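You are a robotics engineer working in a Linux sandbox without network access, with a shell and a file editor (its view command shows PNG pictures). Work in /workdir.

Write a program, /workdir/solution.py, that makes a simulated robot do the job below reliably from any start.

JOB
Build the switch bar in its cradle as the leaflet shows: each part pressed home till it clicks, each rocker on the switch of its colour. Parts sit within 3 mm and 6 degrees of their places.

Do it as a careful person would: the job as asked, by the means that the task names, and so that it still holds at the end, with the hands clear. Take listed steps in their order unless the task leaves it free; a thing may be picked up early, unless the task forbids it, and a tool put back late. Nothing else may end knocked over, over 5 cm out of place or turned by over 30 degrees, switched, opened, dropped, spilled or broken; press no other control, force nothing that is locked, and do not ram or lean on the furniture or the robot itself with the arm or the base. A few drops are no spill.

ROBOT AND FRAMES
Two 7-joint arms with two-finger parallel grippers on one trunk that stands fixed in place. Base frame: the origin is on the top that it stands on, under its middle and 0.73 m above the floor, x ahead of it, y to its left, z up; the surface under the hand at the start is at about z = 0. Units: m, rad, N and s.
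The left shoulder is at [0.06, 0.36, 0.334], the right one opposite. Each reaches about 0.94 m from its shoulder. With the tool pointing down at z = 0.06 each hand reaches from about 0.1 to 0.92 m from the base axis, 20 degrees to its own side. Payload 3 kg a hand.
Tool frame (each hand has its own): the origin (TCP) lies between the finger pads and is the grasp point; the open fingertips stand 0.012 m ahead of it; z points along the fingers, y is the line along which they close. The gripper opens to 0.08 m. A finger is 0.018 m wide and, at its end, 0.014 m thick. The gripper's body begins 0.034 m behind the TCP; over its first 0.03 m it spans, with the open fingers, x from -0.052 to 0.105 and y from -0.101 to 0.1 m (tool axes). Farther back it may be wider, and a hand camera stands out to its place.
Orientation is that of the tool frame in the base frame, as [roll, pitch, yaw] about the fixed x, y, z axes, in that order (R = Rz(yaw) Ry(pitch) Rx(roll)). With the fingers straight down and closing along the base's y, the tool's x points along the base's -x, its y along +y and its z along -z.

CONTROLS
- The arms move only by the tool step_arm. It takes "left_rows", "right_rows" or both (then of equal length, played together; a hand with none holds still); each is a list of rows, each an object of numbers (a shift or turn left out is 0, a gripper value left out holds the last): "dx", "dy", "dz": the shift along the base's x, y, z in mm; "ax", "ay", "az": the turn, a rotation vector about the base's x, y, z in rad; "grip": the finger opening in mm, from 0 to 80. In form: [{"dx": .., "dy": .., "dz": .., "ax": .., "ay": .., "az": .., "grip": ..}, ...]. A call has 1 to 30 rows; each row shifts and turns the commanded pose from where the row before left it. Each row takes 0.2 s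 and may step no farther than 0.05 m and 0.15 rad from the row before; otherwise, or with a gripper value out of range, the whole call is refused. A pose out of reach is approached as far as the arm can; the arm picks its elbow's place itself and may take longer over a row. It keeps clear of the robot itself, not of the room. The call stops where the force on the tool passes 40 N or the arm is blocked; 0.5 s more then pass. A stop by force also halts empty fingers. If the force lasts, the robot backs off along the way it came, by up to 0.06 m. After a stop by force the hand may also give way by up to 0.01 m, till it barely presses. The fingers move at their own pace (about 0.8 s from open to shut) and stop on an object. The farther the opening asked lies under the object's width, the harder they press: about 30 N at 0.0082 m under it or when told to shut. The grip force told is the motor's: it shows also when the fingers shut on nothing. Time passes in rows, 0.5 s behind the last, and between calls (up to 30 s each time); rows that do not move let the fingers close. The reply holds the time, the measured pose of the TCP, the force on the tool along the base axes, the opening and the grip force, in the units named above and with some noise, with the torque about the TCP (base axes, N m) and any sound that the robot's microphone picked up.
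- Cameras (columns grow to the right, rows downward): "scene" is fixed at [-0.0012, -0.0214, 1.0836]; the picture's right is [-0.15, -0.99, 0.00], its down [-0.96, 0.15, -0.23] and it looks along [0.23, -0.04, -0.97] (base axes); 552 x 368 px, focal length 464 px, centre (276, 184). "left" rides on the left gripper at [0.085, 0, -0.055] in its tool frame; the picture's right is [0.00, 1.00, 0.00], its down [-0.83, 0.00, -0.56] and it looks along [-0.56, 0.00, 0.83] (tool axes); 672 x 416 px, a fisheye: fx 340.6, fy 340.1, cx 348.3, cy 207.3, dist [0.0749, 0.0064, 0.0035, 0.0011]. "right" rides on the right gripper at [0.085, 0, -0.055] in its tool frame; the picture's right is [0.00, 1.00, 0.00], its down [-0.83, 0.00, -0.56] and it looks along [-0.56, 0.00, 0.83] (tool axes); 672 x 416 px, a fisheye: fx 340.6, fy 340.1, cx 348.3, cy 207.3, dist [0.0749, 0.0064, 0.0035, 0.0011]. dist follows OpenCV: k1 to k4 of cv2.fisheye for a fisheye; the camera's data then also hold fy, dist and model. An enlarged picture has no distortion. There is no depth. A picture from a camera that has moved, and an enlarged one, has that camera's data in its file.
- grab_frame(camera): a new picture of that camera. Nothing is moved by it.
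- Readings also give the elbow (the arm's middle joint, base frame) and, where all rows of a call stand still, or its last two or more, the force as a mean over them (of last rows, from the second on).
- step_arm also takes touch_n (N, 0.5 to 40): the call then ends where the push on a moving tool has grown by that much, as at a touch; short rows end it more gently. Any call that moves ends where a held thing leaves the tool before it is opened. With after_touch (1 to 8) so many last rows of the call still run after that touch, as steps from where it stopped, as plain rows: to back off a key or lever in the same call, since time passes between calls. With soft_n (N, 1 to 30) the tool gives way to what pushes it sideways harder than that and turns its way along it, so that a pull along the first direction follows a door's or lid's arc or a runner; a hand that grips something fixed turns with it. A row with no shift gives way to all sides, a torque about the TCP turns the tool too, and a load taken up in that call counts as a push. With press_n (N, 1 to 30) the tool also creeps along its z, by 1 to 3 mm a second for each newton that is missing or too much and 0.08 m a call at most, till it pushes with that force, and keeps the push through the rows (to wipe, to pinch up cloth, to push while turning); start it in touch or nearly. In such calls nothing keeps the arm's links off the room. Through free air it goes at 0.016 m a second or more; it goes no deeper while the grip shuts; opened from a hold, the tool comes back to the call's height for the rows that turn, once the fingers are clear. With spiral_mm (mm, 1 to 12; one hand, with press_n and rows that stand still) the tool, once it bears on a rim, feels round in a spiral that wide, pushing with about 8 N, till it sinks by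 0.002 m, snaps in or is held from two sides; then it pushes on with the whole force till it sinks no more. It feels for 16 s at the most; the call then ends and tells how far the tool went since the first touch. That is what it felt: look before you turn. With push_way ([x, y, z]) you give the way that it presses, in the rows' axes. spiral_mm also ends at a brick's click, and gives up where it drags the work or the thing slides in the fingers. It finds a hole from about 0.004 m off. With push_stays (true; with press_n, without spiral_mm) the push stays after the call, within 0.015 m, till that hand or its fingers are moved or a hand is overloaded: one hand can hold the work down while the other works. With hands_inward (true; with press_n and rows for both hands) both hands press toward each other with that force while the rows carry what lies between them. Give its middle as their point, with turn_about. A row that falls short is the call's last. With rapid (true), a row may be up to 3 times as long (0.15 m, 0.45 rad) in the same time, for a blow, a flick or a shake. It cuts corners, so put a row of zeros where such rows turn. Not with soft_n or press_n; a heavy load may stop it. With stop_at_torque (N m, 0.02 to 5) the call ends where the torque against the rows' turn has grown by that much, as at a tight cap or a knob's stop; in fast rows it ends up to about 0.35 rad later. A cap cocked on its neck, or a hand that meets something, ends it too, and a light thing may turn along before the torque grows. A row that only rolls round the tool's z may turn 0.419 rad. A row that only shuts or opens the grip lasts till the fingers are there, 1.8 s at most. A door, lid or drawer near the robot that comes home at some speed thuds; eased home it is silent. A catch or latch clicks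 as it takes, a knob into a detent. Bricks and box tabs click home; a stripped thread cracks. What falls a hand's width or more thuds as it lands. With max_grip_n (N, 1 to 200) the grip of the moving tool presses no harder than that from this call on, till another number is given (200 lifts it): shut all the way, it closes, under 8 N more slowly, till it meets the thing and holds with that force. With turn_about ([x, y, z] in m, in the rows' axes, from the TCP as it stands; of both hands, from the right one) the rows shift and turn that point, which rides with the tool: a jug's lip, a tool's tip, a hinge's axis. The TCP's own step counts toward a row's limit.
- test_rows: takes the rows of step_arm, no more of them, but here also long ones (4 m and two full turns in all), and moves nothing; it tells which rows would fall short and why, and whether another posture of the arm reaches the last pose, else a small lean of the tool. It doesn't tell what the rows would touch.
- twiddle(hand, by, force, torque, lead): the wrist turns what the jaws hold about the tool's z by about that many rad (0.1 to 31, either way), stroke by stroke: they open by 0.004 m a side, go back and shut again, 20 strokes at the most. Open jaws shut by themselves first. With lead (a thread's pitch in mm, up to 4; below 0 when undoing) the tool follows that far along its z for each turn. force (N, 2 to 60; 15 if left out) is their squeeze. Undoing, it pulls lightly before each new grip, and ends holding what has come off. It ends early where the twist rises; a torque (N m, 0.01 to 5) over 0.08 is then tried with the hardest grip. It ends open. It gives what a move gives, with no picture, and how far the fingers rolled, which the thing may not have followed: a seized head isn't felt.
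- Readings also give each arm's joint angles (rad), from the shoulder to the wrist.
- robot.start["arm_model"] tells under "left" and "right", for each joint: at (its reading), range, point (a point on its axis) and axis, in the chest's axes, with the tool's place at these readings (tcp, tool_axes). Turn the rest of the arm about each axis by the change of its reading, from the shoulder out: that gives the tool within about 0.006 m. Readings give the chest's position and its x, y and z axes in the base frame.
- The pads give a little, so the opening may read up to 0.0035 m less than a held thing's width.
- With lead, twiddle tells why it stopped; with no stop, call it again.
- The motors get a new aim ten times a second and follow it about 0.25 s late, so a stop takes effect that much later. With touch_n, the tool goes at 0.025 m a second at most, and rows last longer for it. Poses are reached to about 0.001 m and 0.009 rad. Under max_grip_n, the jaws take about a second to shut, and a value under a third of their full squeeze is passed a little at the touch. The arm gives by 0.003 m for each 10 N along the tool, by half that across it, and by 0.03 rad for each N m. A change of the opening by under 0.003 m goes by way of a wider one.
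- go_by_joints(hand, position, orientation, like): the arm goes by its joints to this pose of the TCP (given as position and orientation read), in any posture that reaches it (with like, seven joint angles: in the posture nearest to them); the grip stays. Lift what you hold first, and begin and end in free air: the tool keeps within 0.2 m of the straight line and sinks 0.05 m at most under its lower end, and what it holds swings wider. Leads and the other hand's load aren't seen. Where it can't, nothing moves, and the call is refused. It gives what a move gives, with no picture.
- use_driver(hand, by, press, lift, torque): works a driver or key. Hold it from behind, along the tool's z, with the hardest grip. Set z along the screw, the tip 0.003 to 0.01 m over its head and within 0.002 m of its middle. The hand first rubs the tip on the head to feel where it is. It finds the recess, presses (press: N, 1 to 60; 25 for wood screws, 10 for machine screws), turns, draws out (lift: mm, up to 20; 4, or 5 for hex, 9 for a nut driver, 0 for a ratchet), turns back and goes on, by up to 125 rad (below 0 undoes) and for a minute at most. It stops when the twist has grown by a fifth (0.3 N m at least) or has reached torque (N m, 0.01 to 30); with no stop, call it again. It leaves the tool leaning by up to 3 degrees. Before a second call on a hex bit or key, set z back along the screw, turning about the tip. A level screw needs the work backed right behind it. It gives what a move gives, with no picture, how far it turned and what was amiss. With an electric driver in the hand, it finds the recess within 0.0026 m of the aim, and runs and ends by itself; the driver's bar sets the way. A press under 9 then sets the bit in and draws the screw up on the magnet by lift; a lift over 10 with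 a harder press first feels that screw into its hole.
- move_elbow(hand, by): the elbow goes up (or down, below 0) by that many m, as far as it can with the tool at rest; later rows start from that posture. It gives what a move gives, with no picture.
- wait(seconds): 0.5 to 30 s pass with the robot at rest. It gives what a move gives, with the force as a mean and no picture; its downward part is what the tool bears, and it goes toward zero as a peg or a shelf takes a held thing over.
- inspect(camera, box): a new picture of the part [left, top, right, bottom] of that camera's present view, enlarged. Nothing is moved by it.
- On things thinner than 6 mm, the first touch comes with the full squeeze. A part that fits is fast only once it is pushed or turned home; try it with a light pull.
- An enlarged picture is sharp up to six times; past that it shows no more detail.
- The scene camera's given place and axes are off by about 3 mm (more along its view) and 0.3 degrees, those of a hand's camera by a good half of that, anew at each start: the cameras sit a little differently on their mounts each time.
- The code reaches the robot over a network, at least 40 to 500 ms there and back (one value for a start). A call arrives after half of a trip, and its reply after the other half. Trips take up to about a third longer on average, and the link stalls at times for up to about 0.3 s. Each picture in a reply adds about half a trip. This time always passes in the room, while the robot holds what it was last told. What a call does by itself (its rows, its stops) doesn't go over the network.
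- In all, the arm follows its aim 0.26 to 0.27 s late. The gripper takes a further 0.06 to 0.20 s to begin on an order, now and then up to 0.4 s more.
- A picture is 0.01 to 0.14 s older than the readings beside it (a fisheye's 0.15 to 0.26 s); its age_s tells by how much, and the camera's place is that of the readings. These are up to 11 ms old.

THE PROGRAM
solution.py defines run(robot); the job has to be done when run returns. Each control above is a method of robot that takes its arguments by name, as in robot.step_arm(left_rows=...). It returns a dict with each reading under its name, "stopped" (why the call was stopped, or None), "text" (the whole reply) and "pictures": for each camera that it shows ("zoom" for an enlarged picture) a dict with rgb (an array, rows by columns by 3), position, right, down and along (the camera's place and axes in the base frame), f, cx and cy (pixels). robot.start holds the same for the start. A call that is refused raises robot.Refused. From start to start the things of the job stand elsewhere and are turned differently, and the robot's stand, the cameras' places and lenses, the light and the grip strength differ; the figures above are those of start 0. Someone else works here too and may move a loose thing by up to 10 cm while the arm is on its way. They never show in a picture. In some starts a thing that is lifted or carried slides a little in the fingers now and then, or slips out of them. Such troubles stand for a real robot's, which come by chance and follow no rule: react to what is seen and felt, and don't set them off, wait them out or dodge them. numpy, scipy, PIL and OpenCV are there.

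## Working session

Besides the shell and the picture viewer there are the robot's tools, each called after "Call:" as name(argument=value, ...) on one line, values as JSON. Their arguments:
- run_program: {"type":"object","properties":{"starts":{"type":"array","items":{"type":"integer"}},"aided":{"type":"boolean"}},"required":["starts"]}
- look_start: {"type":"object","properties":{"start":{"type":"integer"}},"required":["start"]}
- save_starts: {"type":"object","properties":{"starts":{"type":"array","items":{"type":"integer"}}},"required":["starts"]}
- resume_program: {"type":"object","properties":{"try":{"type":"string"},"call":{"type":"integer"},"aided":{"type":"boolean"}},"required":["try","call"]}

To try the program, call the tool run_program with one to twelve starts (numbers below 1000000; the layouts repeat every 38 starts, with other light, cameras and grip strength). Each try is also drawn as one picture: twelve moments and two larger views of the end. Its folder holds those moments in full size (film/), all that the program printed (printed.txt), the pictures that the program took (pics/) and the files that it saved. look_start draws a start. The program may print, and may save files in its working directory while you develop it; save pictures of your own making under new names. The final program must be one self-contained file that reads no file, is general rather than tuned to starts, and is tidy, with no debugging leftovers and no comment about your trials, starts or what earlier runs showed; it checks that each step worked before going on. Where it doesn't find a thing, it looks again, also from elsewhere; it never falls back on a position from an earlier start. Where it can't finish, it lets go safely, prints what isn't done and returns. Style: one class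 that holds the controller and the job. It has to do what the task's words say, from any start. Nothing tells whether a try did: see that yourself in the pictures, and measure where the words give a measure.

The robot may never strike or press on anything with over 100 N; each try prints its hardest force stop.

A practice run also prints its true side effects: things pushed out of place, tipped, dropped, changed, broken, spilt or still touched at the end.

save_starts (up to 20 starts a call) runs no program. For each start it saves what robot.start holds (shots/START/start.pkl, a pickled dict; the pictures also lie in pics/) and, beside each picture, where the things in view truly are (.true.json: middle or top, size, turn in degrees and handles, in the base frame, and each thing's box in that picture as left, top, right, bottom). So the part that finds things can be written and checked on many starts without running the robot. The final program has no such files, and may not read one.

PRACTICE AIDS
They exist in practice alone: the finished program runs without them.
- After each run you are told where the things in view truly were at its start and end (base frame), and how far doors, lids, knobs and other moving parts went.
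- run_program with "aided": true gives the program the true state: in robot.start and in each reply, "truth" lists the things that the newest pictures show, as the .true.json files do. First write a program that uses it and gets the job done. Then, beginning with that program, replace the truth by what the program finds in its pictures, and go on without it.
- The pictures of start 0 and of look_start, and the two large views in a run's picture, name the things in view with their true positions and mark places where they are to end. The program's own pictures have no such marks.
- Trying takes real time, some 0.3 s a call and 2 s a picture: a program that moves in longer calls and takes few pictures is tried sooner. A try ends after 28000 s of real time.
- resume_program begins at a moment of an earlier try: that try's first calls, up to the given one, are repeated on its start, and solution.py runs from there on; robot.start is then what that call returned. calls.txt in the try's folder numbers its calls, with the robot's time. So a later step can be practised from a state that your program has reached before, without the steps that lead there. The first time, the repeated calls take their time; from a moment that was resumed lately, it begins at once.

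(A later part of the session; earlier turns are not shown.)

Call:
run_program(starts=[1,2,3,4], aided=true)

```text
start 1: the program ran to its end; ended at 1007 s after 774 calls; force stops 0; side effects: none; picture: runs/025_start1/film.png
truly, at the start (base frame, m): grey back box middle [0.403, -0.006, 0.013], turned -93.0 degrees; red terminal strip middle [0.346, -0.298, 0.008], turned -111.0 degrees; blue terminal strip middle [0.174, -0.267, 0.008], turned 111.0 degrees; black grid middle [0.49, 0.1, 0.015], turned -90.0 degrees; black pilot module middle [0.294, 0.16, 0.014], turned -24.0 degrees; red switch module middle [0.354, 0.23, 0.013], turned 160.0 degrees; blue switch module middle [0.12, 0.195, 0.013], turned -86.0 degrees; grey dimmer module middle [0.203, 0.117, 0.014], turned 115.0 degrees; white outlet module middle [0.428, 0.202, 0.011], turned 88.0 degrees; white outlet module middle [0.377, 0.15, 0.011], turned 123.0 degrees; white face plate middle [0.49, -0.12, 0.015], turned -90.0 degrees; orange lens middle [0.196, -0.16, 0.007], turned -84.0 degrees; red rocker middle [0.367, -0.221, 0.006], turned 169.0 degrees; blue rocker middle [0.121, -0.02, 0.006], turned 90.0 degrees; cream dimmer knob middle [0.196, 0.061, 0.008], turned 82.0 degrees; switch bar leaflet middle [0.645, -0.023, 0.133], turned -91.0 degrees
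truly, at the end (base frame, m): grey back box middle [0.295, -0.009, 0.021], turned -90.0 degrees; red terminal strip middle [0.295, 0.031, 0.019], turned -90.0 degrees; blue terminal strip middle [0.198, -0.261, 0.008], turned 120.0 degrees; black grid middle [0.49, 0.1, 0.015], turned -90.0 degrees; black pilot module middle [0.294, 0.16, 0.014], turned -24.0 degrees; red switch module middle [0.354, 0.23, 0.013], turned 160.0 degrees; blue switch module middle [0.12, 0.195, 0.013], turned -86.0 degrees; grey dimmer module middle [0.203, 0.117, 0.014], turned 115.0 degrees; white outlet module middle [0.428, 0.202, 0.011], turned 88.0 degrees; white outlet module middle [0.377, 0.15, 0.011], turned 123.0 degrees; white face plate middle [0.49, -0.12, 0.015], turned -90.0 degrees; orange lens middle [0.196, -0.16, 0.007], turned -84.0 degrees; red rocker middle [0.367, -0.221, 0.006], turned 169.0 degrees; blue rocker middle [0.121, -0.02, 0.006], turned 90.0 degrees; cream dimmer knob middle [0.196, 0.061, 0.008], turned 82.0 degrees; yellow bulb middle [0.435, 0.61, 0.041], turned -90.0 degrees
Not fitted: blue strip, grid, pilot, red switch, blue switch, dimmer, first outlet, second outlet, face plate, lens, red rocker, blue rocker, knob
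blue strip:reloc blue strip:reloc blue strip:reloc blue strip:reloc blue strip:reloc blue strip:reloc blue strip:reloc blue strip:reloc blue strip:reloc blue strip:reloc blue strip:reloc blue strip:reloc blue strip:reloc blue strip:reloc

start 2: the program ran to its end; ended at 622 s after 311 calls; force stops 0; side effects: none; picture: runs/025_start2/film.png
truly, at the start (base frame, m): grey back box middle [0.39, -0.039, 0.013], turned 101.0 degrees; red terminal strip middle [0.151, -0.143, 0.008], turned 98.0 degrees; blue terminal strip middle [0.468, -0.314, 0.008], turned 105.0 degrees; black grid middle [0.482, 0.113, 0.015], turned -90.0 degrees; black pilot module middle [0.168, -0.066, 0.014], turned 116.0 degrees; red switch module middle [0.177, 0.215, 0.013], turned 122.0 degrees; blue switch module middle [0.153, 0.123, 0.013], turned -72.0 degrees; grey dimmer module middle [0.165, 0.051, 0.014], turned -77.0 degrees; white outlet module middle [0.23, 0.064, 0.011], turned 8.0 degrees; white outlet module middle [0.109, -0.03, 0.011], turned -165.0 degrees; white face plate middle [0.482, -0.107, 0.015], turned -90.0 degrees; orange lens middle [0.306, -0.238, 0.007], turned -131.0 degrees; red rocker middle [0.369, -0.238, 0.006], turned 108.0 degrees; blue rocker middle [0.395, -0.168, 0.006], turned 118.0 degrees; cream dimmer knob middle [0.253, -0.198, 0.008], turned -137.0 degrees; switch bar leaflet middle [0.647, 0.013, 0.133], turned -90.0 degrees
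truly, at the end (base frame, m): grey back box middle [0.295, -0.009, 0.021], turned -90.0 degrees; blue terminal strip middle [0.296, -0.049, 0.019], turned -90.0 degrees; black grid middle [0.295, -0.009, 0.034], turned -90.0 degrees; black pilot module middle [0.296, 0.051, 0.043], turned 90.0 degrees; red switch module middle [0.295, 0.027, 0.042], turned 90.0 degrees; blue switch module middle [0.296, 0.003, 0.042], turned -90.0 degrees; grey dimmer module middle [0.295, -0.021, 0.043], turned -90.0 degrees; white outlet module middle [0.296, -0.045, 0.04], turned -90.0 degrees; white outlet module middle [0.296, -0.069, 0.04], turned 90.0 degrees; white face plate middle [0.295, -0.009, 0.043], turned -90.0 degrees; orange lens middle [0.296, 0.051, 0.057], turned -71.0 degrees; red rocker middle [0.295, 0.027, 0.056], turned 90.0 degrees; blue rocker middle [0.296, 0.003, 0.056], turned 90.0 degrees; cream dimmer knob middle [0.295, -0.022, 0.058], turned 133.0 degrees; yellow bulb middle [0.435, 0.61, 0.041], turned -90.0 degrees; wooden lamp base middle [0.305, 0.57, 0.017], turned -90.0 degrees
The switch bar is built.

start 3: the program ran to its end; ended at 631 s after 330 calls; force stops 0; side effects: none; picture: runs/025_start3/film.png
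truly, at the start (base frame, m): grey back box middle [0.386, -0.082, 0.013], turned 94.0 degrees; red terminal strip middle [0.39, -0.378, 0.008], turned -129.0 degrees; blue terminal strip middle [0.402, -0.261, 0.008], turned 32.0 degrees; black grid middle [0.489, 0.016, 0.015], turned -92.0 degrees; black pilot module middle [0.203, 0.05, 0.014], turned -176.0 degrees; red switch module middle [0.268, 0.066, 0.013], turned -62.0 degrees; blue switch module middle [0.304, 0.133, 0.013], turned -163.0 degrees; grey dimmer module middle [0.111, 0.073, 0.014], turned 179.0 degrees; white outlet module middle [0.544, 0.162, 0.011], turned -109.0 degrees; white outlet module middle [0.351, 0.061, 0.011], turned 112.0 degrees; white face plate middle [0.482, -0.204, 0.015], turned -92.0 degrees; orange lens middle [0.194, -0.209, 0.007], turned 37.0 degrees; red rocker middle [0.169, -0.092, 0.006], turned 54.0 degrees; blue rocker middle [0.158, -0.142, 0.006], turned 126.0 degrees; cream dimmer knob middle [0.332, -0.455, 0.008], turned 128.0 degrees; switch bar leaflet middle [0.64, -0.091, 0.133], turned -89.0 degrees
truly, at the end (base frame, m): grey back box middle [0.296, -0.111, 0.021], turned -90.0 degrees; red terminal strip middle [0.296, -0.071, 0.019], turned -90.0 degrees; blue terminal strip middle [0.296, -0.151, 0.019], turned 90.0 degrees; black grid middle [0.296, -0.111, 0.034], turned -90.0 degrees; black pilot module middle [0.296, -0.051, 0.043], turned 90.0 degrees; red switch module middle [0.296, -0.075, 0.042], turned -90.0 degrees; blue switch module middle [0.296, -0.099, 0.042], turned 90.0 degrees; grey dimmer module middle [0.296, -0.123, 0.043], turned 90.0 degrees; white outlet module middle [0.296, -0.171, 0.04], turned -90.0 degrees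; white outlet module middle [0.296, -0.147, 0.04], turned 90.0 degrees; white face plate middle [0.296, -0.111, 0.043], turned 90.0 degrees; orange lens middle [0.296, -0.051, 0.057], turned -53.0 degrees; red rocker middle [0.296, -0.075, 0.056], turned -90.0 degrees; blue rocker middle [0.296, -0.099, 0.056], turned -90.0 degrees; cream dimmer knob middle [0.296, -0.123, 0.058], turned -126.0 degrees; yellow bulb middle [0.435, 0.51, 0.041], turned -90.0 degrees
The switch bar is built.
red switch:slid first outlet:slid second outlet:reloc blue rocker:slid

start 4: the program ran to its end; ended at 733 s after 442 calls; force stops 0; side effects: none; picture: runs/025_start4/film.png
truly, at the start (base frame, m): grey back box middle [0.394, -0.08, 0.013], turned 95.0 degrees; red terminal strip middle [0.125, -0.215, 0.008], turned -65.0 degrees; blue terminal strip middle [0.417, -0.237, 0.008], turned -46.0 degrees; black grid middle [0.49, 0.1, 0.015], turned -90.0 degrees; black pilot module middle [0.206, 0.113, 0.014], turned -35.0 degrees; red switch module middle [0.261, 0.206, 0.013], turned 96.0 degrees; blue switch module middle [0.119, 0.155, 0.013], turned 28.0 degrees; grey dimmer module middle [0.317, 0.235, 0.014], turned -4.0 degrees; white outlet module middle [0.391, 0.226, 0.011], turned -7.0 degrees; white outlet module middle [0.21, -0.176, 0.011], turned -51.0 degrees; white face plate middle [0.49, -0.12, 0.015], turned -90.0 degrees; orange lens middle [0.185, 0.032, 0.007], turned -42.0 degrees; red rocker middle [0.329, -0.183, 0.006], turned -20.0 degrees; blue rocker middle [0.331, -0.261, 0.006], turned -30.0 degrees; cream dimmer knob middle [0.194, -0.257, 0.008], turned -25.0 degrees; switch bar leaflet middle [0.636,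 -0.01, 0.133], turned -90.0 degrees
truly, at the end (base frame, m): grey back box middle [0.296, -0.009, 0.021], turned -90.0 degrees; blue terminal strip middle [0.296, -0.049, 0.019], turned 90.0 degrees; black grid middle [0.296, -0.009, 0.034], turned -90.0 degrees; black pilot module middle [0.296, 0.051, 0.043], turned -90.0 degrees; red switch module middle [0.296, 0.027, 0.042], turned 90.0 degrees; blue switch module middle [0.296, 0.003, 0.042], turned -90.0 degrees; grey dimmer module middle [0.296, -0.021, 0.043], turned -90.0 degrees; white outlet module middle [0.296, -0.069, 0.04], turned 90.0 degrees; white outlet module middle [0.296, -0.045, 0.04], turned 90.0 degrees; white face plate middle [0.296, -0.009, 0.043], turned 90.0 degrees; orange lens middle [0.296, 0.051, 0.057], turned 48.0 degrees; red rocker middle [0.296, 0.026, 0.056], turned 90.0 degrees; blue rocker middle [0.296, 0.003, 0.056], turned 90.0 degrees; cream dimmer knob middle [0.296, -0.021, 0.058], turned 170.0 degrees; yellow bulb middle [0.435, 0.61, 0.041], turned -90.0 degrees; wooden lamp base middle [0.305, 0.57, 0.017], turned -90.0 degrees
The switch bar is built.
red strip:reloc red strip:gone face plate:DROP face plate:miss face plate:miss face plate:DROP face plate:miss face plate:slid blue rocker:slid knob:miss
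```

```bash
cd /workdir; ls -la --time-style=full-iso runs/025_start*/{v001.pkl,log.txt} | cut -c40-
```

```text
-22 02:52:03.418333832 +0000 runs/025_start1/log.txt
-22 02:26:04.505060214 +0000 runs/025_start1/v001.pkl
-22 02:40:54.158301805 +0000 runs/025_start2/log.txt
-22 02:26:04.893875826 +0000 runs/025_start2/v001.pkl
-22 02:41:14.366302772 +0000 runs/025_start3/log.txt
-22 02:26:03.299195184 +0000 runs/025_start3/v001.pkl
-22 02:44:21.378311721 +0000 runs/025_start4/log.txt
-22 02:26:03.923807522 +0000 runs/025_start4/v001.pkl
```

```bash
cd /workdir && ls && wc -l src/*.py && cat mk.py dbg.py e0.py
```

```text
__pycache__
ba.py
col.py
core.py
dbg.py
dev.py
dots.py
e0.py
e1.py
ex.py
lay.py
lib.py
meas.py
mk.py
pics
plotlay.py
runs
sheet.py
shots
solution.py
src
start0
survey_sol.py
t1.py
t2.py
t3.py
t4.py
t5.py
t6.py
v
   56 src/a_head.py
   85 src/b_shapes.py
   93 src/c_parts.py
  183 src/d_fit.py
  156 src/e_colour.py
   44 src/f_map.py
  112 src/g_plan.py
  405 src/h_job.py
 1134 total
import sys,glob
s=''.join(open(f).read() for f in sorted(glob.glob('/workdir/src/*.py')))
if len(sys.argv)>1: s+='\n\n'+''.join(open(f).read() for f in sys.argv[1:])
open('/workdir/solution.py','w').write(s); compile(s,'s','exec')
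import pickle,time
np.set_printoptions(suppress=True,precision=1,linewidth=200)
LOG=open('log.txt','w')
def log(*a): print(*a,file=LOG,flush=True)
def six(T): return np.r_[T[:3,3],Rotation.from_matrix(T[:3,:3]).as_rotvec()/DEG]
class Dev(SwitchBarBuilder):
    n=0; t=0; now=''; events=[]
    def event(self,s): self.events.append(f'{self.now}:{s}'); log('  ## EVENT',s)
    def note(self,reply):
        r=super().note(reply); self.reply=r; self.t=r['time_s']; known=('left_','right_','chest','time_s','left joints','right joints')
        extra=[l[:220] for l in r['text'].split('\n') if not l.startswith(known) and 'as was asked' not in l]
        if extra: log('   !',r['time_s'],extra)
        if 'left the tool' in r['text']: self.event('DROP')
        if 'out of reach' in r['text']: self.event('reach')
        return r
    def look(self,hand,*a,**k):
        v=super().look(hand,*a,**k); Dev.n+=1; v.n=Dev.n
        pickle.dump(dict(jpg=cv2.imencode('.jpg',v.rgb,[cv2.IMWRITE_JPEG_QUALITY,97,cv2.IMWRITE_JPEG_SAMPLING_FACTOR,cv2.IMWRITE_JPEG_SAMPLING_FACTOR_444])[1],**{k:getattr(v,k) for k in('hand','tool','camera','focal','centre','width')},cast=self.cast.get(hand),parts=[(t.name,t.pose,getattr(t,'grip',None),t.home,getattr(t,'look',None)) for t in self.parts],bar=self.bar,cradle=self.cradle.pose,now=self.now,by=sys._getframe(2).f_code.co_name),open(f'v{Dev.n:03d}.pkl','wb'))
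        return v
    def state(self): pickle.dump({k:getattr(self,k) for k in('cast','mount','cradle','parts','bar')}|{'clutter':self.clutter.astype(np.float16)},open(f'state_{self.now.replace(" ","_")}.pkl','wb'))
    def calibrate(self,hand):
        r=super().calibrate(hand); T=self.mount[hand]@inverse(MOUNT); log('cal',hand,r,six(T),'cradle',self.cradle.pose[:2,3],round(heading(self.cradle.pose)/DEG,2)); return r
    def in_reach(self,hand,poses):
        r=super().in_reach(hand,poses); self.tests+=1; return r
    def plan(self,thing,failures):
        self.tests=0; t0=time.process_time(); p=super().plan(thing,failures)
        if p is None: self.event('noplan'); return p
        log(f' plan t={self.t} {p.hand} seats={p.seats} cost {p.total:.0f} pitch {p.pitch/DEG:.0f} roll {p.roll/DEG:.0f} w{p.width:.0f} open {p.opening} at',thing.pose[:3,3],'tests',self.tests,'cpu %.0f'%(time.process_time()-t0))
        if not p.seats: self.event('roll' if abs(p.roll)>.5 else 'reloc')
        return p
    def look_closely(self,hand,thing):
        b=thing.pose; r=super().look_closely(hand,thing); log(f' hover v{Dev.n}',r,six(inverse(b)@thing.pose))
        if not r: self.event('gone')
        return r
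    def find(self,thing,near):
        r=super().find(thing,near); log(f' find v{Dev.n}',r,near,six(thing.pose) if r else '')
        if not r: self.event('lost')
        return r
    def take(self,thing,plan,shift):
        r=super().take(thing,plan,shift); log(' take',r,'w %.1f'%self.width[plan.hand],six(inverse(shift@plan.tool)@self.tool[plan.hand]))
        if not r: self.event('miss')
        return r
    def learn_grip(self,thing,plan):
        super().learn_grip(thing,plan); log(f' grip v{Dev.n}',six(thing.grip@inverse(plan.grip)),'bias',six(thing.look@inverse(thing.grip)))
    def check_grip(self,hand,thing):
        g=thing.grip; super().check_grip(hand,thing); d=six(thing.grip@inverse(g)); log(f' slid v{Dev.n}',d,'w %.1f'%self.width[hand])
        if np.abs(d[:3]).max()>1.2 or np.abs(d[3:]).max()>3: self.event('slid')
    def send(self,hand,rows,**o):
        r=super().send(hand,rows,**o)
        if self.pressing and o:
            th,pl=self.pressing; log('   ',{k:v for k,v in o.items() if k!='push_way'},len(rows),r,six(inverse(pl.goal)@self.tool[hand]@th.grip),'F',self.reply[hand+'_wrist_force'],'click' if self.clicked else '')
        if 'spiral_mm' in o: self.event('spiral')
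        return r
    pressing=None
    def press_home(self,thing,plan):
        self.pressing=thing,plan; r=super().press_home(thing,plan); self.pressing=None; log(' home',r)
        if not r: self.event('nothome')
        return r
    def look_at_bar(self,hand):
        r=super().look_at_bar(hand); log(f' bar v{Dev.n}',six(inverse(self.cradle.pose)@self.bar)[[0,1,5]].round(2).tolist(),'%.2f'%r[1]); return r
    def fit(self,thing):
        self.now=thing.name; log('==',thing.name,'t',self.t); self.state(); return super().fit(thing)
import sys
def run(robot):
    j=Dev(robot)
    try: j.build()
    finally: print(' '.join(j.events)[:600])
```

```bash
cd /workdir && cat src/a_head.py src/b_shapes.py src/c_parts.py
```

```text
"""Builds the switch bar in its cradle. Lengths are in mm and angles in rad; poses are 4 x 4 matrices."""
import functools
import itertools
from types import SimpleNamespace as Record

import cv2
import numpy as np
from scipy import ndimage
from scipy.optimize import least_squares
from scipy.spatial.transform import Rotation

X, Y, Z = np.eye(3)
DEG = np.pi / 180


# ---------------------------------------------------------------- poses

def frame(x=0.0, y=0.0, z=0.0, yaw=0.0):
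    c, s = np.cos(yaw), np.sin(yaw)
    return np.array([[c, -s, 0, x], [s, c, 0, y], [0, 0, 1, z], [0, 0, 0, 1.0]])


def turn(vector, about=(0, 0, 0)):
    pose = np.eye(4)
    pose[:3, :3] = Rotation.from_rotvec(vector).as_matrix()
    pose[:3, 3] = about - pose[:3, :3] @ about
    return pose


def inverse(pose):
    return np.linalg.inv(pose)


def apply(pose, points):
    return np.asarray(points) @ pose[:3, :3].T + pose[:3, 3]


def rotation_between(a, b):
    return Rotation.from_matrix(b[:3, :3] @ a[:3, :3].T).as_rotvec()


def heading(pose):
    return np.arctan2(pose[1, 0], pose[0, 0])


def wrap(angle, period=2 * np.pi):
    return (angle + period / 2) % period - period / 2


def unit(vectors):
    return vectors / np.maximum(np.linalg.norm(vectors, axis=-1, keepdims=True), 1e-9)


def ramp(value, zero, one):
    return np.clip((value - zero) / (one - zero), 0, 1)


# ---------------------------------------------------------------- shapes
# A shape has convex hulls, boxes that hide what lies behind them, and points along its edges. An edge point is a
# row of: the centre of its rounding, its direction, the normals of its two faces, and the rounding's radius.

def shape(edges=(), boxes=(), hulls=()):
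    return Record(edges=np.reshape(edges, (-1, 13)), boxes=np.reshape(boxes, (-1, 2, 3)), hulls=list(hulls))


def join(*shapes):
    return shape(np.vstack([s.edges for s in shapes]), np.vstack([s.boxes for s in shapes]),
                 [hull for s in shapes for hull in s.hulls])


def moved(body, pose):
    """The shape at a pose that is turned by whole right angles."""
    edges = body.edges.copy()
    edges[:, :12] = (edges[:, :12].reshape(-1, 4, 3) @ pose[:3, :3].T).reshape(-1, 12)
    edges[:, :3] += pose[:3, 3]
    return shape(edges, np.sort(apply(pose, body.boxes), axis=1), [apply(pose, hull) for hull in body.hulls])


def line(start, end, normal, other, rounding):
    start, end = np.asarray(start, float), np.asarray(end, float)
    length = np.linalg.norm(end - start)
    count = int(1.7 * np.sqrt(length))
    steps = np.linspace(1.2, length - 1.2, count) / length if length > 3.3 else []
    core = start - rounding * (normal + other)
    return [[*(core + t * (end - start)), *unit(end - start), *normal, *other, rounding] for t in steps]


def solid(x, y, z):
    """A box without edges to look for; each side is a range, or half a size about zero."""
    ranges = np.array([sorted(r) if np.ndim(r) else (-r, r) for r in (x, y, z)], float)
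    return shape(boxes=ranges.T, hulls=[np.array(list(itertools.product(*ranges)))])


def frame_edges(x, y, z, rounding=0.6, keep=lambda normal, other: True):
    box, edges = solid(x, y, z).boxes[0], []
    for along, i, j in itertools.product(range(3), (0, 1), (0, 1)):
        a, b = (along + 1) % 3, (along + 2) % 3
        ends = box.copy()
        ends[:, a], ends[:, b] = box[i, a], box[j, b]
        normal, other = np.eye(3)[a] * (2 * i - 1), np.eye(3)[b] * (2 * j - 1)
        if keep(normal, other):
            edges += line(*ends, normal, other, rounding)
    return shape(edges)


def block(x, y, z, rounding=0.6):
    return join(solid(x, y, z), frame_edges(x, y, z, rounding))


def outline(x, y, z):
    """A rectangle drawn on a face that looks up."""
    corners = solid(x, y, (z, z)).hulls[0][[0, 2, 6, 4, 0]]
    return shape([point for a, b in zip(corners, corners[1:]) for point in line(a, b, Z, Z, 0)])


def circle(count):
    angles = np.arange(count) * 2 * np.pi / count
    return np.c_[np.cos(angles), np.sin(angles), 0 * angles]


def spot(x, y, z, radius):
    return shape([[*(radius * r + (x, y, z)), *np.cross(Z, r), *Z, *Z, 0] for r in circle(14)])


def cylinder(radius, bottom, top, rounding=0.6):
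    edges, rim = [], circle(int(4 * np.sqrt(radius)) * 2)
    for height, up, r in ((top, Z, rounding), (bottom, -Z, 0.4)):
        edges += [[*((radius - r) * n + height * Z - r * up), *np.cross(Z, n), *n, *up, r] for n in rim]
    for a, b in itertools.product((X, -X), (Y, -Y)):
        corner = radius * (a + b)
        edges += line(corner + bottom * Z, corner + (top - rounding) * Z, a, b, radius)
    rings = ((radius, bottom), (radius, top - rounding), (radius - 0.3 * rounding, top - 0.3 * rounding),
             (radius - rounding, top))
    core = solid(0.68 * radius, 0.68 * radius, (bottom, top - 0.4 * rounding))
    return shape(edges, core.boxes, [np.vstack([r * rim + z * Z for r, z in rings])])


def walls(x, y, inner_x, inner_y, z):
    return join(*[solid((s * inner_x, s * x), y, z) for s in (-1, 1)],
                *[solid(x, (s * inner_y, s * y), z) for s in (-1, 1)])


def gripper(width, margin=0.0):
    """The gripper at this opening, in the tool's frame."""
    half, m = width / 2, margin
    fingers = [solid(x + m, (s * (half + inner - m), s * (half + outer + m)), (top, bottom + m))
               for s in (-1, 1) for x, inner, outer, top, bottom in
               ((9, 0, 14.5, -5.5, 12.3), (10, 7, 20, -12, -5.5), (10.5, 11, 25, -20, -12), (10.5, 12, 28, -34, -20))]
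    return join(*fingers, solid(26, 101, (-110, -34)), solid((-52, 0), 45, (-110, -42)))


def cradle_shape():
    pieces = [block(107.7, 41.7, (0, 8.1), 0.5), solid(132, 12, (0, 7))]
    for s in (-1, 1):
        end = (s * 87.6, s * 93.6), 34.6, (8.1, 20.3)
        pieces += [solid(*end), frame_edges(*end, 0.4, lambda a, b: (a + b)[2] <= 0 or (a + b)[0] * s >= 0)]
        for t in (-1, 1):
            side = (s * 54.9, s * 87.6), (t * 28.6, t * 34.6), (8.1, 20.3)
            pieces += [solid(*side), frame_edges(*side, 0.4, lambda a, b: (a + b)[0] * s <= 0 and (
                (a + b)[2] <= 0 or (a + b)[1] * t >= 0))]
    return join(*pieces)


def box_shape():
    return join(frame_edges(87, 28, (0, 26.3), 0.4), walls(87, 28, 84, 25, (0, 26)), solid(87, 28, (0, 3)),
                outline(84.6, 25.9, 26.3), outline(83.8, 25, 3.2), spot(-40, 0, 3.2, 4), spot(40, 0, 3.2, 4))


def grid_shape():
    return join(frame_edges(87, 25.1, (5.1, 9), 0.4), walls(87, 25, 70, 15, (5, 9)), spot(-79, 0, 9, 4),
                *[solid((x - 2, x + 2), 15, (5, 9)) for x in range(-48, 49, 24)],
                *[outline((x - 10.2, x + 10.2), 15.4, 9) for x in range(-60, 61, 24)],
                *[solid(83, (s * 21, s * 24.5), (0, 5)) for s in (-1, 1)])


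def plate_shape():
    return join(frame_edges(88.9, 29.1, (0, 9), 0.5), walls(89, 29, 71.6, 18.6, (0, 9)), outline(71.6, 18.6, 9))


def module_shape(*peg):
    foot = frame_edges(9.6, 14.8, (2.5, 9), 0.3, lambda a, b: (a + b)[2] == 0)
    return join(block(11, 18, (9, 21.1), 1.0), solid(9.6, 14.8, (0, 9)), foot, *peg)


def strip_shape():
    return join(block(32, 4.5, (0, 15), 0.6), *[spot(x, 0, 15.3, 2.25) for x in range(-24, 25, 12)])


# How each kind of part is handled. grip: the height of the middle of the faces that the fingers take. tips: how far
# the fingertips stay above its underside. play: how far the fingers open to let it go. force: what brings it home.
HANDLING = {"box": Record(grip=17, tips=7.7, play=10, force=12), "strip": Record(grip=10, tips=4.7, play=7, force=10),
            "grid": Record(grip=7, tips=1.7, play=6, force=10), "module": Record(grip=16, tips=11, play=10, force=16),
            "plate": Record(grip=4.5, tips=0.6, play=10, force=10), "cap": Record(grip=6, tips=1.4, play=10, force=7)}


def part(name, kind, body, colour, seat, marks=(), tone=None, period=np.pi):
    """seat: its place along the bar and its height in the cradle. marks: points and their colours. tone: how much
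    brighter than the table a colourless part is, as a logarithm. period: the turn that leaves it the same."""
    corners = np.vstack(body.hulls)
    low, high = corners.min(0), corners.max(0)
    return Record(name=name, kind=kind, body=body, colour=colour, seat=frame(seat[0], 0, seat[1]), marks=marks,
                  tone=tone, period=period, corners=corners, size=high - low, middle=(low + high) / 2,
                  long=high[0] - low[0] > 100, handling=HANDLING.get(kind), pose=None, home=False)


def cradle_part():
    brackets = [((x, y, 20.3), "green") for x in (-90.6, 90.6) for y in (-20, 0, 20)]
    return part("cradle", "cradle", cradle_shape(), "plain", (0, 0), brackets)


def leaflet_parts():
    """The parts in the order of the leaflet. The bar's x runs from the robot's left to its right."""
    switch, rocker = module_shape(block(3.1, 6, (20, 25.6), 0.9)), block(9.7, 14, (0, 11), 0.7)
    lever, holes = [((0, 0, 25.6), "plain")], [((0, y, 21), "dark") for y in (-8, 8)]
    screws = [((x, y, 15.3), "other") for x in (-24, 0, 24) for y in (-0.8, 0.8)]
    return [
        part("back box", "box", box_shape(), "plain", (0, 8), [((-40, 0, 3), "red"), ((40, 0, 3), "blue")], 0.4,
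             2 * np.pi),
        part("red strip", "strip", strip_shape(), "red", (-40, 11), screws),
        part("blue strip", "strip", strip_shape(), "blue", (40, 11), screws),
        part("grid", "grid", grid_shape(), "plain", (0, 29), [((-79, 0, 9), "warm")], 0.0, 2 * np.pi),
        part("pilot", "module", module_shape(cylinder(3.4, 21, 27.6, 2.8)), "plain", (-60, 29), tone=-0.3),
        part("red switch", "module", switch, "red", (-36, 29), lever),
        part("blue switch", "module", switch, "blue", (-12, 29), lever),
        part("dimmer", "module", module_shape(cylinder(3, 21, 28.7, 2.5)), "plain", (12, 29), tone=0.45),
        part("first outlet", "module", module_shape(), "plain", (36, 29), holes, 0.9),
        part("second outlet", "module", module_shape(), "plain", (60, 29), holes, 0.9),
        part("face plate", "plate", plate_shape(), "plain", (0, 38), tone=1.0),
        part("lens", "cap", cylinder(8, 0, 14, 5.6), "orange", (-60, 50), period=0),
        part("red rocker", "cap", rocker, "red", (-36, 50)),
        part("blue rocker", "cap", rocker, "blue", (-12, 50)),
        part("knob", "cap", cylinder(9.9, 0, 15.1, 0.5), "plain", (12, 50), tone=0.75, period=0),
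    ]
```

```bash
cd /workdir && cat src/d_fit.py src/e_colour.py
```

```text
# ---------------------------------------------------------------- fitting shapes to the edges in a picture

def project(view, points):
    seen = (points - view.camera[:3, 3]) @ view.camera[:3, :3]
    return seen[..., :2] / np.maximum(seen[..., 2:], 1.0) * view.focal + view.centre


def on_level(view, pixels, height):
    pixels = np.asarray(pixels, float)
    rays = np.concatenate([(pixels - view.centre) / view.focal, np.ones(pixels.shape[:-1] + (1,))], -1)
    rays, eye = rays @ view.camera[:3, :3].T, view.camera[:3, 3]
    return eye + rays * (height - eye[2]) / np.minimum(rays[..., 2:], -1e-3)


def hidden(points, eye, boxes):
    """Which points have a box between them and the eye."""
    with np.errstate(divide="ignore", invalid="ignore"):
        way = (eye - points)[:, None]
        a, b = (boxes[:, 0] + 0.4 - points[:, None]) / way, (boxes[:, 1] - 0.4 - points[:, None]) / way
    enter, leave = np.minimum(a, b).max(-1), np.maximum(a, b).min(-1)
    return ((leave > np.maximum(enter, 0)) & (enter < 1)).any(-1)


def edge_points(view, body, pose, others=()):
    """The shape's edge points that the view shows, in the shape's frame, with their normals in the picture."""
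    core, along, normal, other = (body.edges[:, i:i + 3] for i in (0, 3, 6, 9))
    rounding, eye = body.edges[:, 12], apply(inverse(pose), view.camera[:3, 3])
    sight = unit(eye - core)
    first, second = (normal * sight).sum(1), (other * sight).sum(1)
    outer = (first > 0) != (second > 0)
    inner = (np.minimum(first, second) > 0.15) & (rounding < 2)
    side = unit(np.cross(along, sight))
    side *= np.sign((side * (normal + other)).sum(1, keepdims=True))
    points = core + rounding[:, None] * np.where(outer[:, None], side, unit(normal + other))
    keep = (outer | inner) & (np.abs((along * sight).sum(1)) < 0.96) & ~hidden(points, eye, body.boxes)
    for thing, place in [(view.gripper, view.tool), *others]:
        into = inverse(place)
        keep &= ~hidden(apply(into @ pose, points), apply(into, view.camera[:3, 3]), thing.boxes)
    pixels = project(view, apply(pose, points))
    keep &= ((pixels > 4) & (pixels < np.array(view.rgb.shape[1::-1]) - 5)).all(1)
    tangent = unit(project(view, apply(pose, points + 0.1 * along)) - pixels)
    depth = apply(inverse(view.camera) @ pose, points)[:, 2]
    return Record(points=points[keep], pixels=pixels[keep], across=tangent[keep, ::-1] * (1, -1),
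                  scale=view.focal / depth[keep], weight=np.where(outer | (rounding == 0), 1, 0.5)[keep],
                  index=np.flatnonzero(keep))


def edge_strength(view, found, reach, step):
    """How strong an edge lies at each offset (in steps, out to reach) across each edge point, from 0 to 1."""
    offsets = np.arange(-round(reach / step), round(reach / step) + 1) * step
    across = found.across * found.scale[:, None]
    profile = 0
    for aside in (-0.6, -0.3, 0, 0.3, 0.6):
        at = (found.pixels + aside * across[:, ::-1] * (1, -1))[:, None] + offsets[:, None] * across[:, None]
        profile += cv2.remap(view.log, at.astype(np.float32), None, cv2.INTER_LINEAR, borderMode=cv2.BORDER_REPLICATE)
    blur = max(1.0, 1.1 / (step * np.median(found.scale)))
    slope = ndimage.gaussian_filter1d(profile / 5, blur, axis=1, order=1, mode="nearest") * blur * 2.5
    grey = slope.mean(-1, keepdims=True)
    strength = np.sqrt(0.3 * grey[..., 0] ** 2 + 1.5 * ((slope - grey) ** 2).sum(-1))
    return offsets, strength / (strength + 0.07)


def search(view, body, pose, slides, reach, turns, others=()):
    """The best of the given turned poses, each slid by up to reach along two directions of the base frame."""
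    step, best = max(0.3, reach / 14), (-1.0, pose)
    shifts = np.array(list(itertools.product(np.arange(-14, 15) * step, repeat=2)))
    shifts = shifts[np.linalg.norm(shifts, axis=1) <= reach] @ np.array(slides)
    for turned in turns:
        found = edge_points(view, body, turned, others)
        if len(found.points) < 12:
            continue
        offsets, strength = edge_strength(view, found, reach + step, step / 2)
        strength = ndimage.maximum_filter1d(strength, 3, axis=1)
        world = apply(turned, found.points)
        motion = np.stack([((project(view, world + d) - found.pixels) * found.across).sum(1) for d in (X, Y, Z)], 1)
        index = np.rint(shifts @ motion.T / found.scale / (step / 2)).astype(int) + len(offsets) // 2
        score = strength[np.arange(len(world)), np.clip(index, 0, len(offsets) - 1)] @ found.weight
        score /= found.weight.sum()
        if score.max() > best[0]:
            best = score.max(), frame(*shifts[score.argmax()]) @ turned
    return best


def nearest_edges(view, body, pose, reach, others=()):
    """Pairs each edge point with the picture's most likely edge near it."""
    found = edge_points(view, body, pose, others)
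    if not len(found.points):
        return None
    step = reach / 12
    offsets, strength = edge_strength(view, found, 2 * reach, step)
    left, middle, right = strength[:, :-2], strength[:, 1:-1], strength[:, 2:]
    merit = middle * (middle >= left) * (middle >= right) * np.exp(-0.5 * (offsets[1:-1] / reach) ** 2)
    pick = np.arange(len(merit)), merit.argmax(1)
    bend = np.minimum(left[pick] - 2 * middle[pick] + right[pick], -1e-6)
    found.offset = offsets[1:-1][pick[1]] + step * np.clip((left[pick] - right[pick]) / (2 * bend), -0.5, 0.5)
    found.target = found.pixels + found.across * (found.offset * found.scale)[:, None]
    found.merit = merit[pick]
    return found


def misfit(view, pose, pairs):
    """How far each edge point lies from its edge in the picture."""
    return ((project(view, apply(pose, pairs.points)) - pairs.target) * pairs.across).sum(1) / pairs.scale


def refine(views, body, pose, freedom, others=()):
    """Fits the pose to the edges in the views. Freedom tells how far it may shift along and turn about the base axes.

    Gives the pose and how well the edges agree with it, from 0 to 1.
    """
    spread, state = np.array(freedom, float), np.zeros(6)
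    free, middle = np.flatnonzero(spread), apply(pose, body.edges[:, :3].mean(0))

    def place(values):
        return frame(*values[:3]) @ turn(values[3:], middle) @ pose

    def errors(values):
        return np.concatenate([misfit(view, place(values), pairs) for view, pairs in paired])

    for reach in (1.2, 0.8, 0.5, 0.4):
        paired = [(view, nearest_edges(view, body, place(state), reach, others)) for view in views]
        paired = [(view, pairs) for view, pairs in paired if pairs]
        if not paired:
            return pose, 0.0
        weight = np.concatenate([pairs.weight for _, pairs in paired])
        merit = np.concatenate([pairs.merit for _, pairs in paired])
        error = errors(state)
        slope = np.stack([errors(state + np.eye(6)[i] * spread[i] / 100) - error for i in free], 1) * 100
        change = np.zeros(len(free))
        for _ in range(6):
            trust = weight * merit ** 2 / (1 + ((error + slope @ change) / (0.35 * reach)) ** 2) / 0.3 ** 2
            change = -np.linalg.solve(slope.T * trust @ slope + np.eye(len(free)),
                                      slope.T * trust @ error + state[free] / spread[free])
        state[free] += change * spread[free]
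    agreement = (weight * ramp(merit, 0.1, 0.4) * np.exp(-0.5 * (errors(state) / 0.35) ** 2)).sum() / weight.sum()
    return place(state), agreement


def from_camera(view, camera):
    return Record(**{**vars(view), "camera": camera})


def camera_correction(views, body, pose):
    """The shift and turn of the camera on its hand that make the views of a thing on the table agree.

    Also gives the thing's pose and the misfit that is left.
    """
    paired = []
    for view in views:
        _, seen = search(view, body, pose, (X, Y), 7, [pose @ frame(yaw=a * DEG) for a in (-1, 0, 1)])
        for _ in range(3):
            seen, _ = refine([view], body, seen, [3, 3, 3, 0.01, 0.01, 0.01])
        paired.append((view, nearest_edges(view, body, seen, 0.4)))
    paired = [(view, pairs) for view, pairs in paired if pairs]

    def unpack(values):
        return frame(*values[:3]) @ turn(values[3:6] / 400), pose @ frame(*values[6:8], 0, values[8] / 100)

    def errors(values):
        correction, place = unpack(values)
        return np.concatenate([misfit(from_camera(view, view.camera @ correction), place, pairs) * pairs.merit
                               * pairs.weight for view, pairs in paired] + [values * np.repeat([0.1, 0.5, 0], 3)])

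    fit = least_squares(errors, least_squares(errors, np.zeros(9)).x, loss="cauchy", f_scale=0.1)
    return *unpack(fit.x), np.median(np.abs(fit.fun))


HELD = [2, 0.3, 2, 0.02, 0.1, 0.01]


def in_hand(view):
    """The view in the tool's frame."""
    return Record(**{**vars(view), "camera": inverse(view.tool) @ view.camera, "tool": np.eye(4)})


def held_pose(view, body, grip):
    """A held thing's pose in the tool's frame: near the known one, unless the picture clearly shows another."""
    view = in_hand(view)
    near, kept = refine([view], body, grip, HELD)
    _, slid = search(view, body, grip, (X, Z), 7, [turn(Y * a * DEG) @ grip for a in range(-12, 13, 3)])
    slid, agreement = refine([view], body, slid, HELD)
    return slid if agreement > kept + 0.08 else near

# ---------------------------------------------------------------- finding parts by colour and outline

WOOD = np.array([0.45, -0.41])


def chroma(view):
    return np.dstack([view.log[..., 0] - view.log[..., 1], view.log[..., 2] - view.log[..., 1]])


def colour_cast(views):
    """How far the table's colour in these pictures lies from that of wood in white light."""
    tints = np.vstack([chroma(view)[::4, ::4].reshape(-1, 2) for view in views])
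    return np.median(tints[np.linalg.norm(tints - WOOD, axis=1) < 0.28], axis=0) - WOOD


def colour_maps(view, cast):
    """For each colour, how likely each pixel has it; also each pixel's brightness against the table round it."""
    a, b = cv2.GaussianBlur(chroma(view) - cast.astype(np.float32), (0, 0), 0.8).transpose(2, 0, 1)
    redness, warmth, light = a + 1.15 * b, a - b, view.log.mean(-1)
    wood = ramp(np.abs(redness), 0.3, 0.2) * ramp(warmth, 0.36, 0.52)
    span = 22 * view.focal / view.camera[2, 3]

    def table(values):
        small = cv2.resize(np.dstack([values * wood, wood + 1e-6]), None, fx=1 / 8, fy=1 / 8,
                           interpolation=cv2.INTER_AREA)
        near = cv2.GaussianBlur(small, (0, 0), span / 8) + 0.01 * small.mean((0, 1))
        return cv2.resize(near[..., 0] / near[..., 1], values.shape[::-1])

    glow = np.exp(view.log[..., 0]) - np.exp(view.log[..., 2] - cast[1] + cast[0]).astype(np.float32)
    orange = np.maximum(ramp(glow / table(glow), 1.3, 1.7), ramp(warmth - table(warmth), 0.45, 0.75))
    orange *= ramp(redness, 0.45, 0.25) * ramp(a, 0.45, 0.6)
    tone = light - table(light)
    bare = ramp(np.abs(redness), 0.3, 0.2) * ramp(warmth, 0.3, 0.46) * ramp(tone, -0.75, -0.55)
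    return dict(wood=wood * (1 - orange), bare=bare * (1 - orange), tone=tone, orange=orange,
                red=ramp(redness, 0.25, 0.45) * ramp(a, 0.25, 0.4), blue=ramp(warmth, -0.15, -0.35),
                green=ramp(a + 0.5 * b, -0.06, -0.16) * ramp(b, 0.25, 0.1), warm=ramp(warmth, 0.4, 0.7),
                plain=ramp(warmth, 0.55, 0.38) * ramp(warmth, -0.3, -0.15))


def silhouette(view, body, pose, size=None, origin=0, scale=1.0):
    mask = np.zeros(size or view.rgb.shape[:2], np.uint8)
    for hull in body.hulls:
        pixels = ((project(view, apply(pose, hull)) + 0.5) * scale - 0.5 - origin).clip(-2e4, 2e4)
        cv2.fillConvexPoly(mask, cv2.convexHull(np.rint(pixels * 16).astype(np.int32)), 1, shift=4)
    return mask


def sample(view, image, points):
    pixels = project(view, points).astype(np.float32).reshape(1, -1, 2)
    return cv2.remap(image.astype(np.float32), pixels, None, cv2.INTER_LINEAR, borderMode=cv2.BORDER_REPLICATE)[0]


def grown(mask, pixels):
    return cv2.dilate(mask, cv2.getStructuringElement(cv2.MORPH_ELLIPSE, (2 * max(1, round(pixels)) + 1,) * 2))


def unhidden(view, others=()):
    """The pixels that neither the hand nor one of the other things covers."""
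    mask = silhouette(view, shape(hulls=gripper(view.width, 1.5).hulls[:8]), view.tool)
    for body, pose in others:
        mask |= silhouette(view, body, pose)
    return 1 - mask


def outline_matches(view, thing, lies, near=None, radius=None):
    """Poses at which the thing's silhouette covers a patch of its colour, near a place or anywhere in the view."""
    reach, height = np.linalg.norm(thing.size) / 2, apply(lies[0], thing.middle)[2]
    aim = on_level(view, view.centre, height) if near is None else np.r_[near[:2], height]
    grain = max(2.0, reach / 28) if near is None else max(0.9, reach / 45)
    scale = np.linalg.norm(aim - view.camera[:3, 3]) / view.focal / grain
    own = np.where(view.free, view.maps[thing.colour], 0.4).astype(np.float32)
    own = cv2.resize(own, None, fx=scale, fy=scale, interpolation=cv2.INTER_AREA)
    pad, half = int(1.15 * reach / grain + 5), max(own.shape) // 2 if near is None else int(radius / grain) + 1
    cell = np.rint((project(view, aim) + 0.5) * scale - 0.5) if near is not None else np.array(own.shape[::-1]) // 2
    patch = cv2.warpAffine(own, np.float32(np.c_[np.eye(2), half + pad - cell]), (2 * (half + pad) + 1,) * 2,
                           flags=cv2.INTER_NEAREST, borderValue=0.4)
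    seed, scores, poses = on_level(view, (cell + 0.5) / scale - 0.5, height), [], []
    count = (36 if reach > 30 else 16) * (1 if near is None else 2)
    for lie in lies:
        period = min(thing.period, np.pi) if abs(lie[2, 2]) > 0.99 else 2 * np.pi
        for yaw in np.arange(0, max(period - 0.01, 0.01), 2 * np.pi / count):
            turned = frame(yaw=yaw) @ lie
            poses.append(frame(*(seed - apply(turned, thing.middle))[:2]) @ turned)
            mask = silhouette(view, thing.body, poses[-1], (2 * pad + 1,) * 2, cell - pad, scale)
            ring = grown(mask, 2.5) - mask
            template = mask / max(mask.sum(), 1) - ring / max(ring.sum(), 1)
            scores.append(cv2.matchTemplate(patch, template.astype(np.float32), cv2.TM_CCORR))
    best, which, found = np.max(scores, 0), np.argmax(scores, 0), []
    for row, column in np.argwhere((best == ndimage.maximum_filter(best, 15)) & (best > 0.2)):
        shift = on_level(view, (cell + (column - half, row - half) + 0.5) / scale - 0.5, height) - seed
        found.append((best[row, column], frame(*shift) @ poses[which[row, column]]))
    return sorted(found, key=lambda match: -match[0])


def marks_seen(view, thing, pose):
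    """How well the thing's dots, screws or holes show where they belong; a half for those out of sight."""
    if not thing.marks:
        return 1.0
    points = np.array([point for point, _ in thing.marks], float)
    world, eye = apply(pose, points), view.camera[:3, 3]
    face = np.median(sample(view, view.maps["tone"], apply(pose, circle(8) * 7 + points.mean(0))))
    maps = dict(view.maps, dark=ramp(face - view.maps["tone"], 0.1, 0.45), other=1 - view.maps[thing.colour])
    shown = [sample(view, maps[colour], point)[0] for point, (_, colour) in zip(world, thing.marks)]
    pixels = project(view, world)
    unseen = (hidden(points + 0.5 * Z, apply(inverse(pose), eye), thing.body.boxes) | (pixels < 0).any(1)
              | (pixels >= view.rgb.shape[1::-1]).any(1) | (sample(view, view.free, world) < 0.5))
    return np.where(unseen, 0.5, shown).mean()


def likeness(view, thing, pose, agreement):
    """How surely the picture shows this thing at this pose, from 0 to 1."""
    per_mm = view.focal / np.linalg.norm(pose[:3, 3] - view.camera[:3, 3])
    mask, free = silhouette(view, thing.body, pose), view.free
    inside, ring = (mask & free) > 0, ((grown(mask, 4 * per_mm) - grown(mask, per_mm)) & free) > 0
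    corners = project(view, apply(pose, np.vstack(thing.body.hulls)))
    whole = ((corners > 0) & (corners < view.rgb.shape[1::-1])).all(1).mean() * inside.sum() / max(mask.sum(), 1)
    if inside.sum() < 20 or ring.sum() < 20:
        return 0.0
    own = view.maps[thing.colour]
    filled = 0.6 if thing.kind == "strip" else 0.8
    score = ramp(own[inside].mean() - 0.6 * own[ring].mean(), 0.1, filled) * (0.15 + 0.85 * agreement)
    score *= (0.6 + 0.4 * whole) * (0.4 + 0.6 * marks_seen(view, thing, pose))
    score *= 0.3 + 0.7 * ramp(view.maps["wood"][ring].mean(), 0, 0.5)
    if thing.tone is not None:
        tone = np.percentile(view.maps["tone"][inside], 70)
        score *= 0.2 + 0.8 * np.exp(-0.5 * ((tone - thing.tone) / 0.42) ** 2)
    return score


def settle(view, thing, pose, others=()):
    """Brings a rough pose onto the picture's edges. Gives the likeness and the pose."""
    reach, middle = np.linalg.norm(thing.size) / 2, apply(pose, thing.middle)
    round_now = thing.period == 0 and abs(pose[2, 2]) > 0.99
    yaws = [0] if round_now else np.arange(-4, 5) * min(3 * DEG, 1.3 / reach)
    _, pose = search(view, thing.body, pose, (X, Y), 3 + reach / 25, [turn(Z * a, middle) @ pose for a in yaws], others)
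    pose, agreement = refine([view], thing.body, pose, [3, 3, 0, 0, 0, 0 if round_now else 0.1], others)
    if thing.period > np.pi:
        pose = max(pose, pose @ frame(yaw=np.pi), key=lambda p: marks_seen(view, thing, p))
    return likeness(view, thing, pose, agreement), pose


def sighting(view, thing, lies, near, radius):
    """The likeness and pose of the thing's best match in the view near a place."""
    rough = [match for lie in lies for match in outline_matches(view, thing, [lie], near, radius)[:1]]
    rough = [pose for score, pose in rough if score > max(match[0] for match in rough) - 0.2]
    return max([settle(view, thing, pose) for pose in rough] + [(0.0, None)], key=lambda match: match[0])


def sightings(views, thing, lies, most):
    """The likeliest places of the thing anywhere in the views, best first, as likeness and pose."""
    rough = [(score, pose, view) for view in views for score, pose in outline_matches(view, thing, lies)]
    rough.sort(key=lambda match: -match[0])
    found = [sighting(view, thing, lies, apply(pose, thing.middle), 9) for _, pose, view in rough[:most]]
    return sorted((match for match in found if match[0] > 0), key=lambda match: -match[0])
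```

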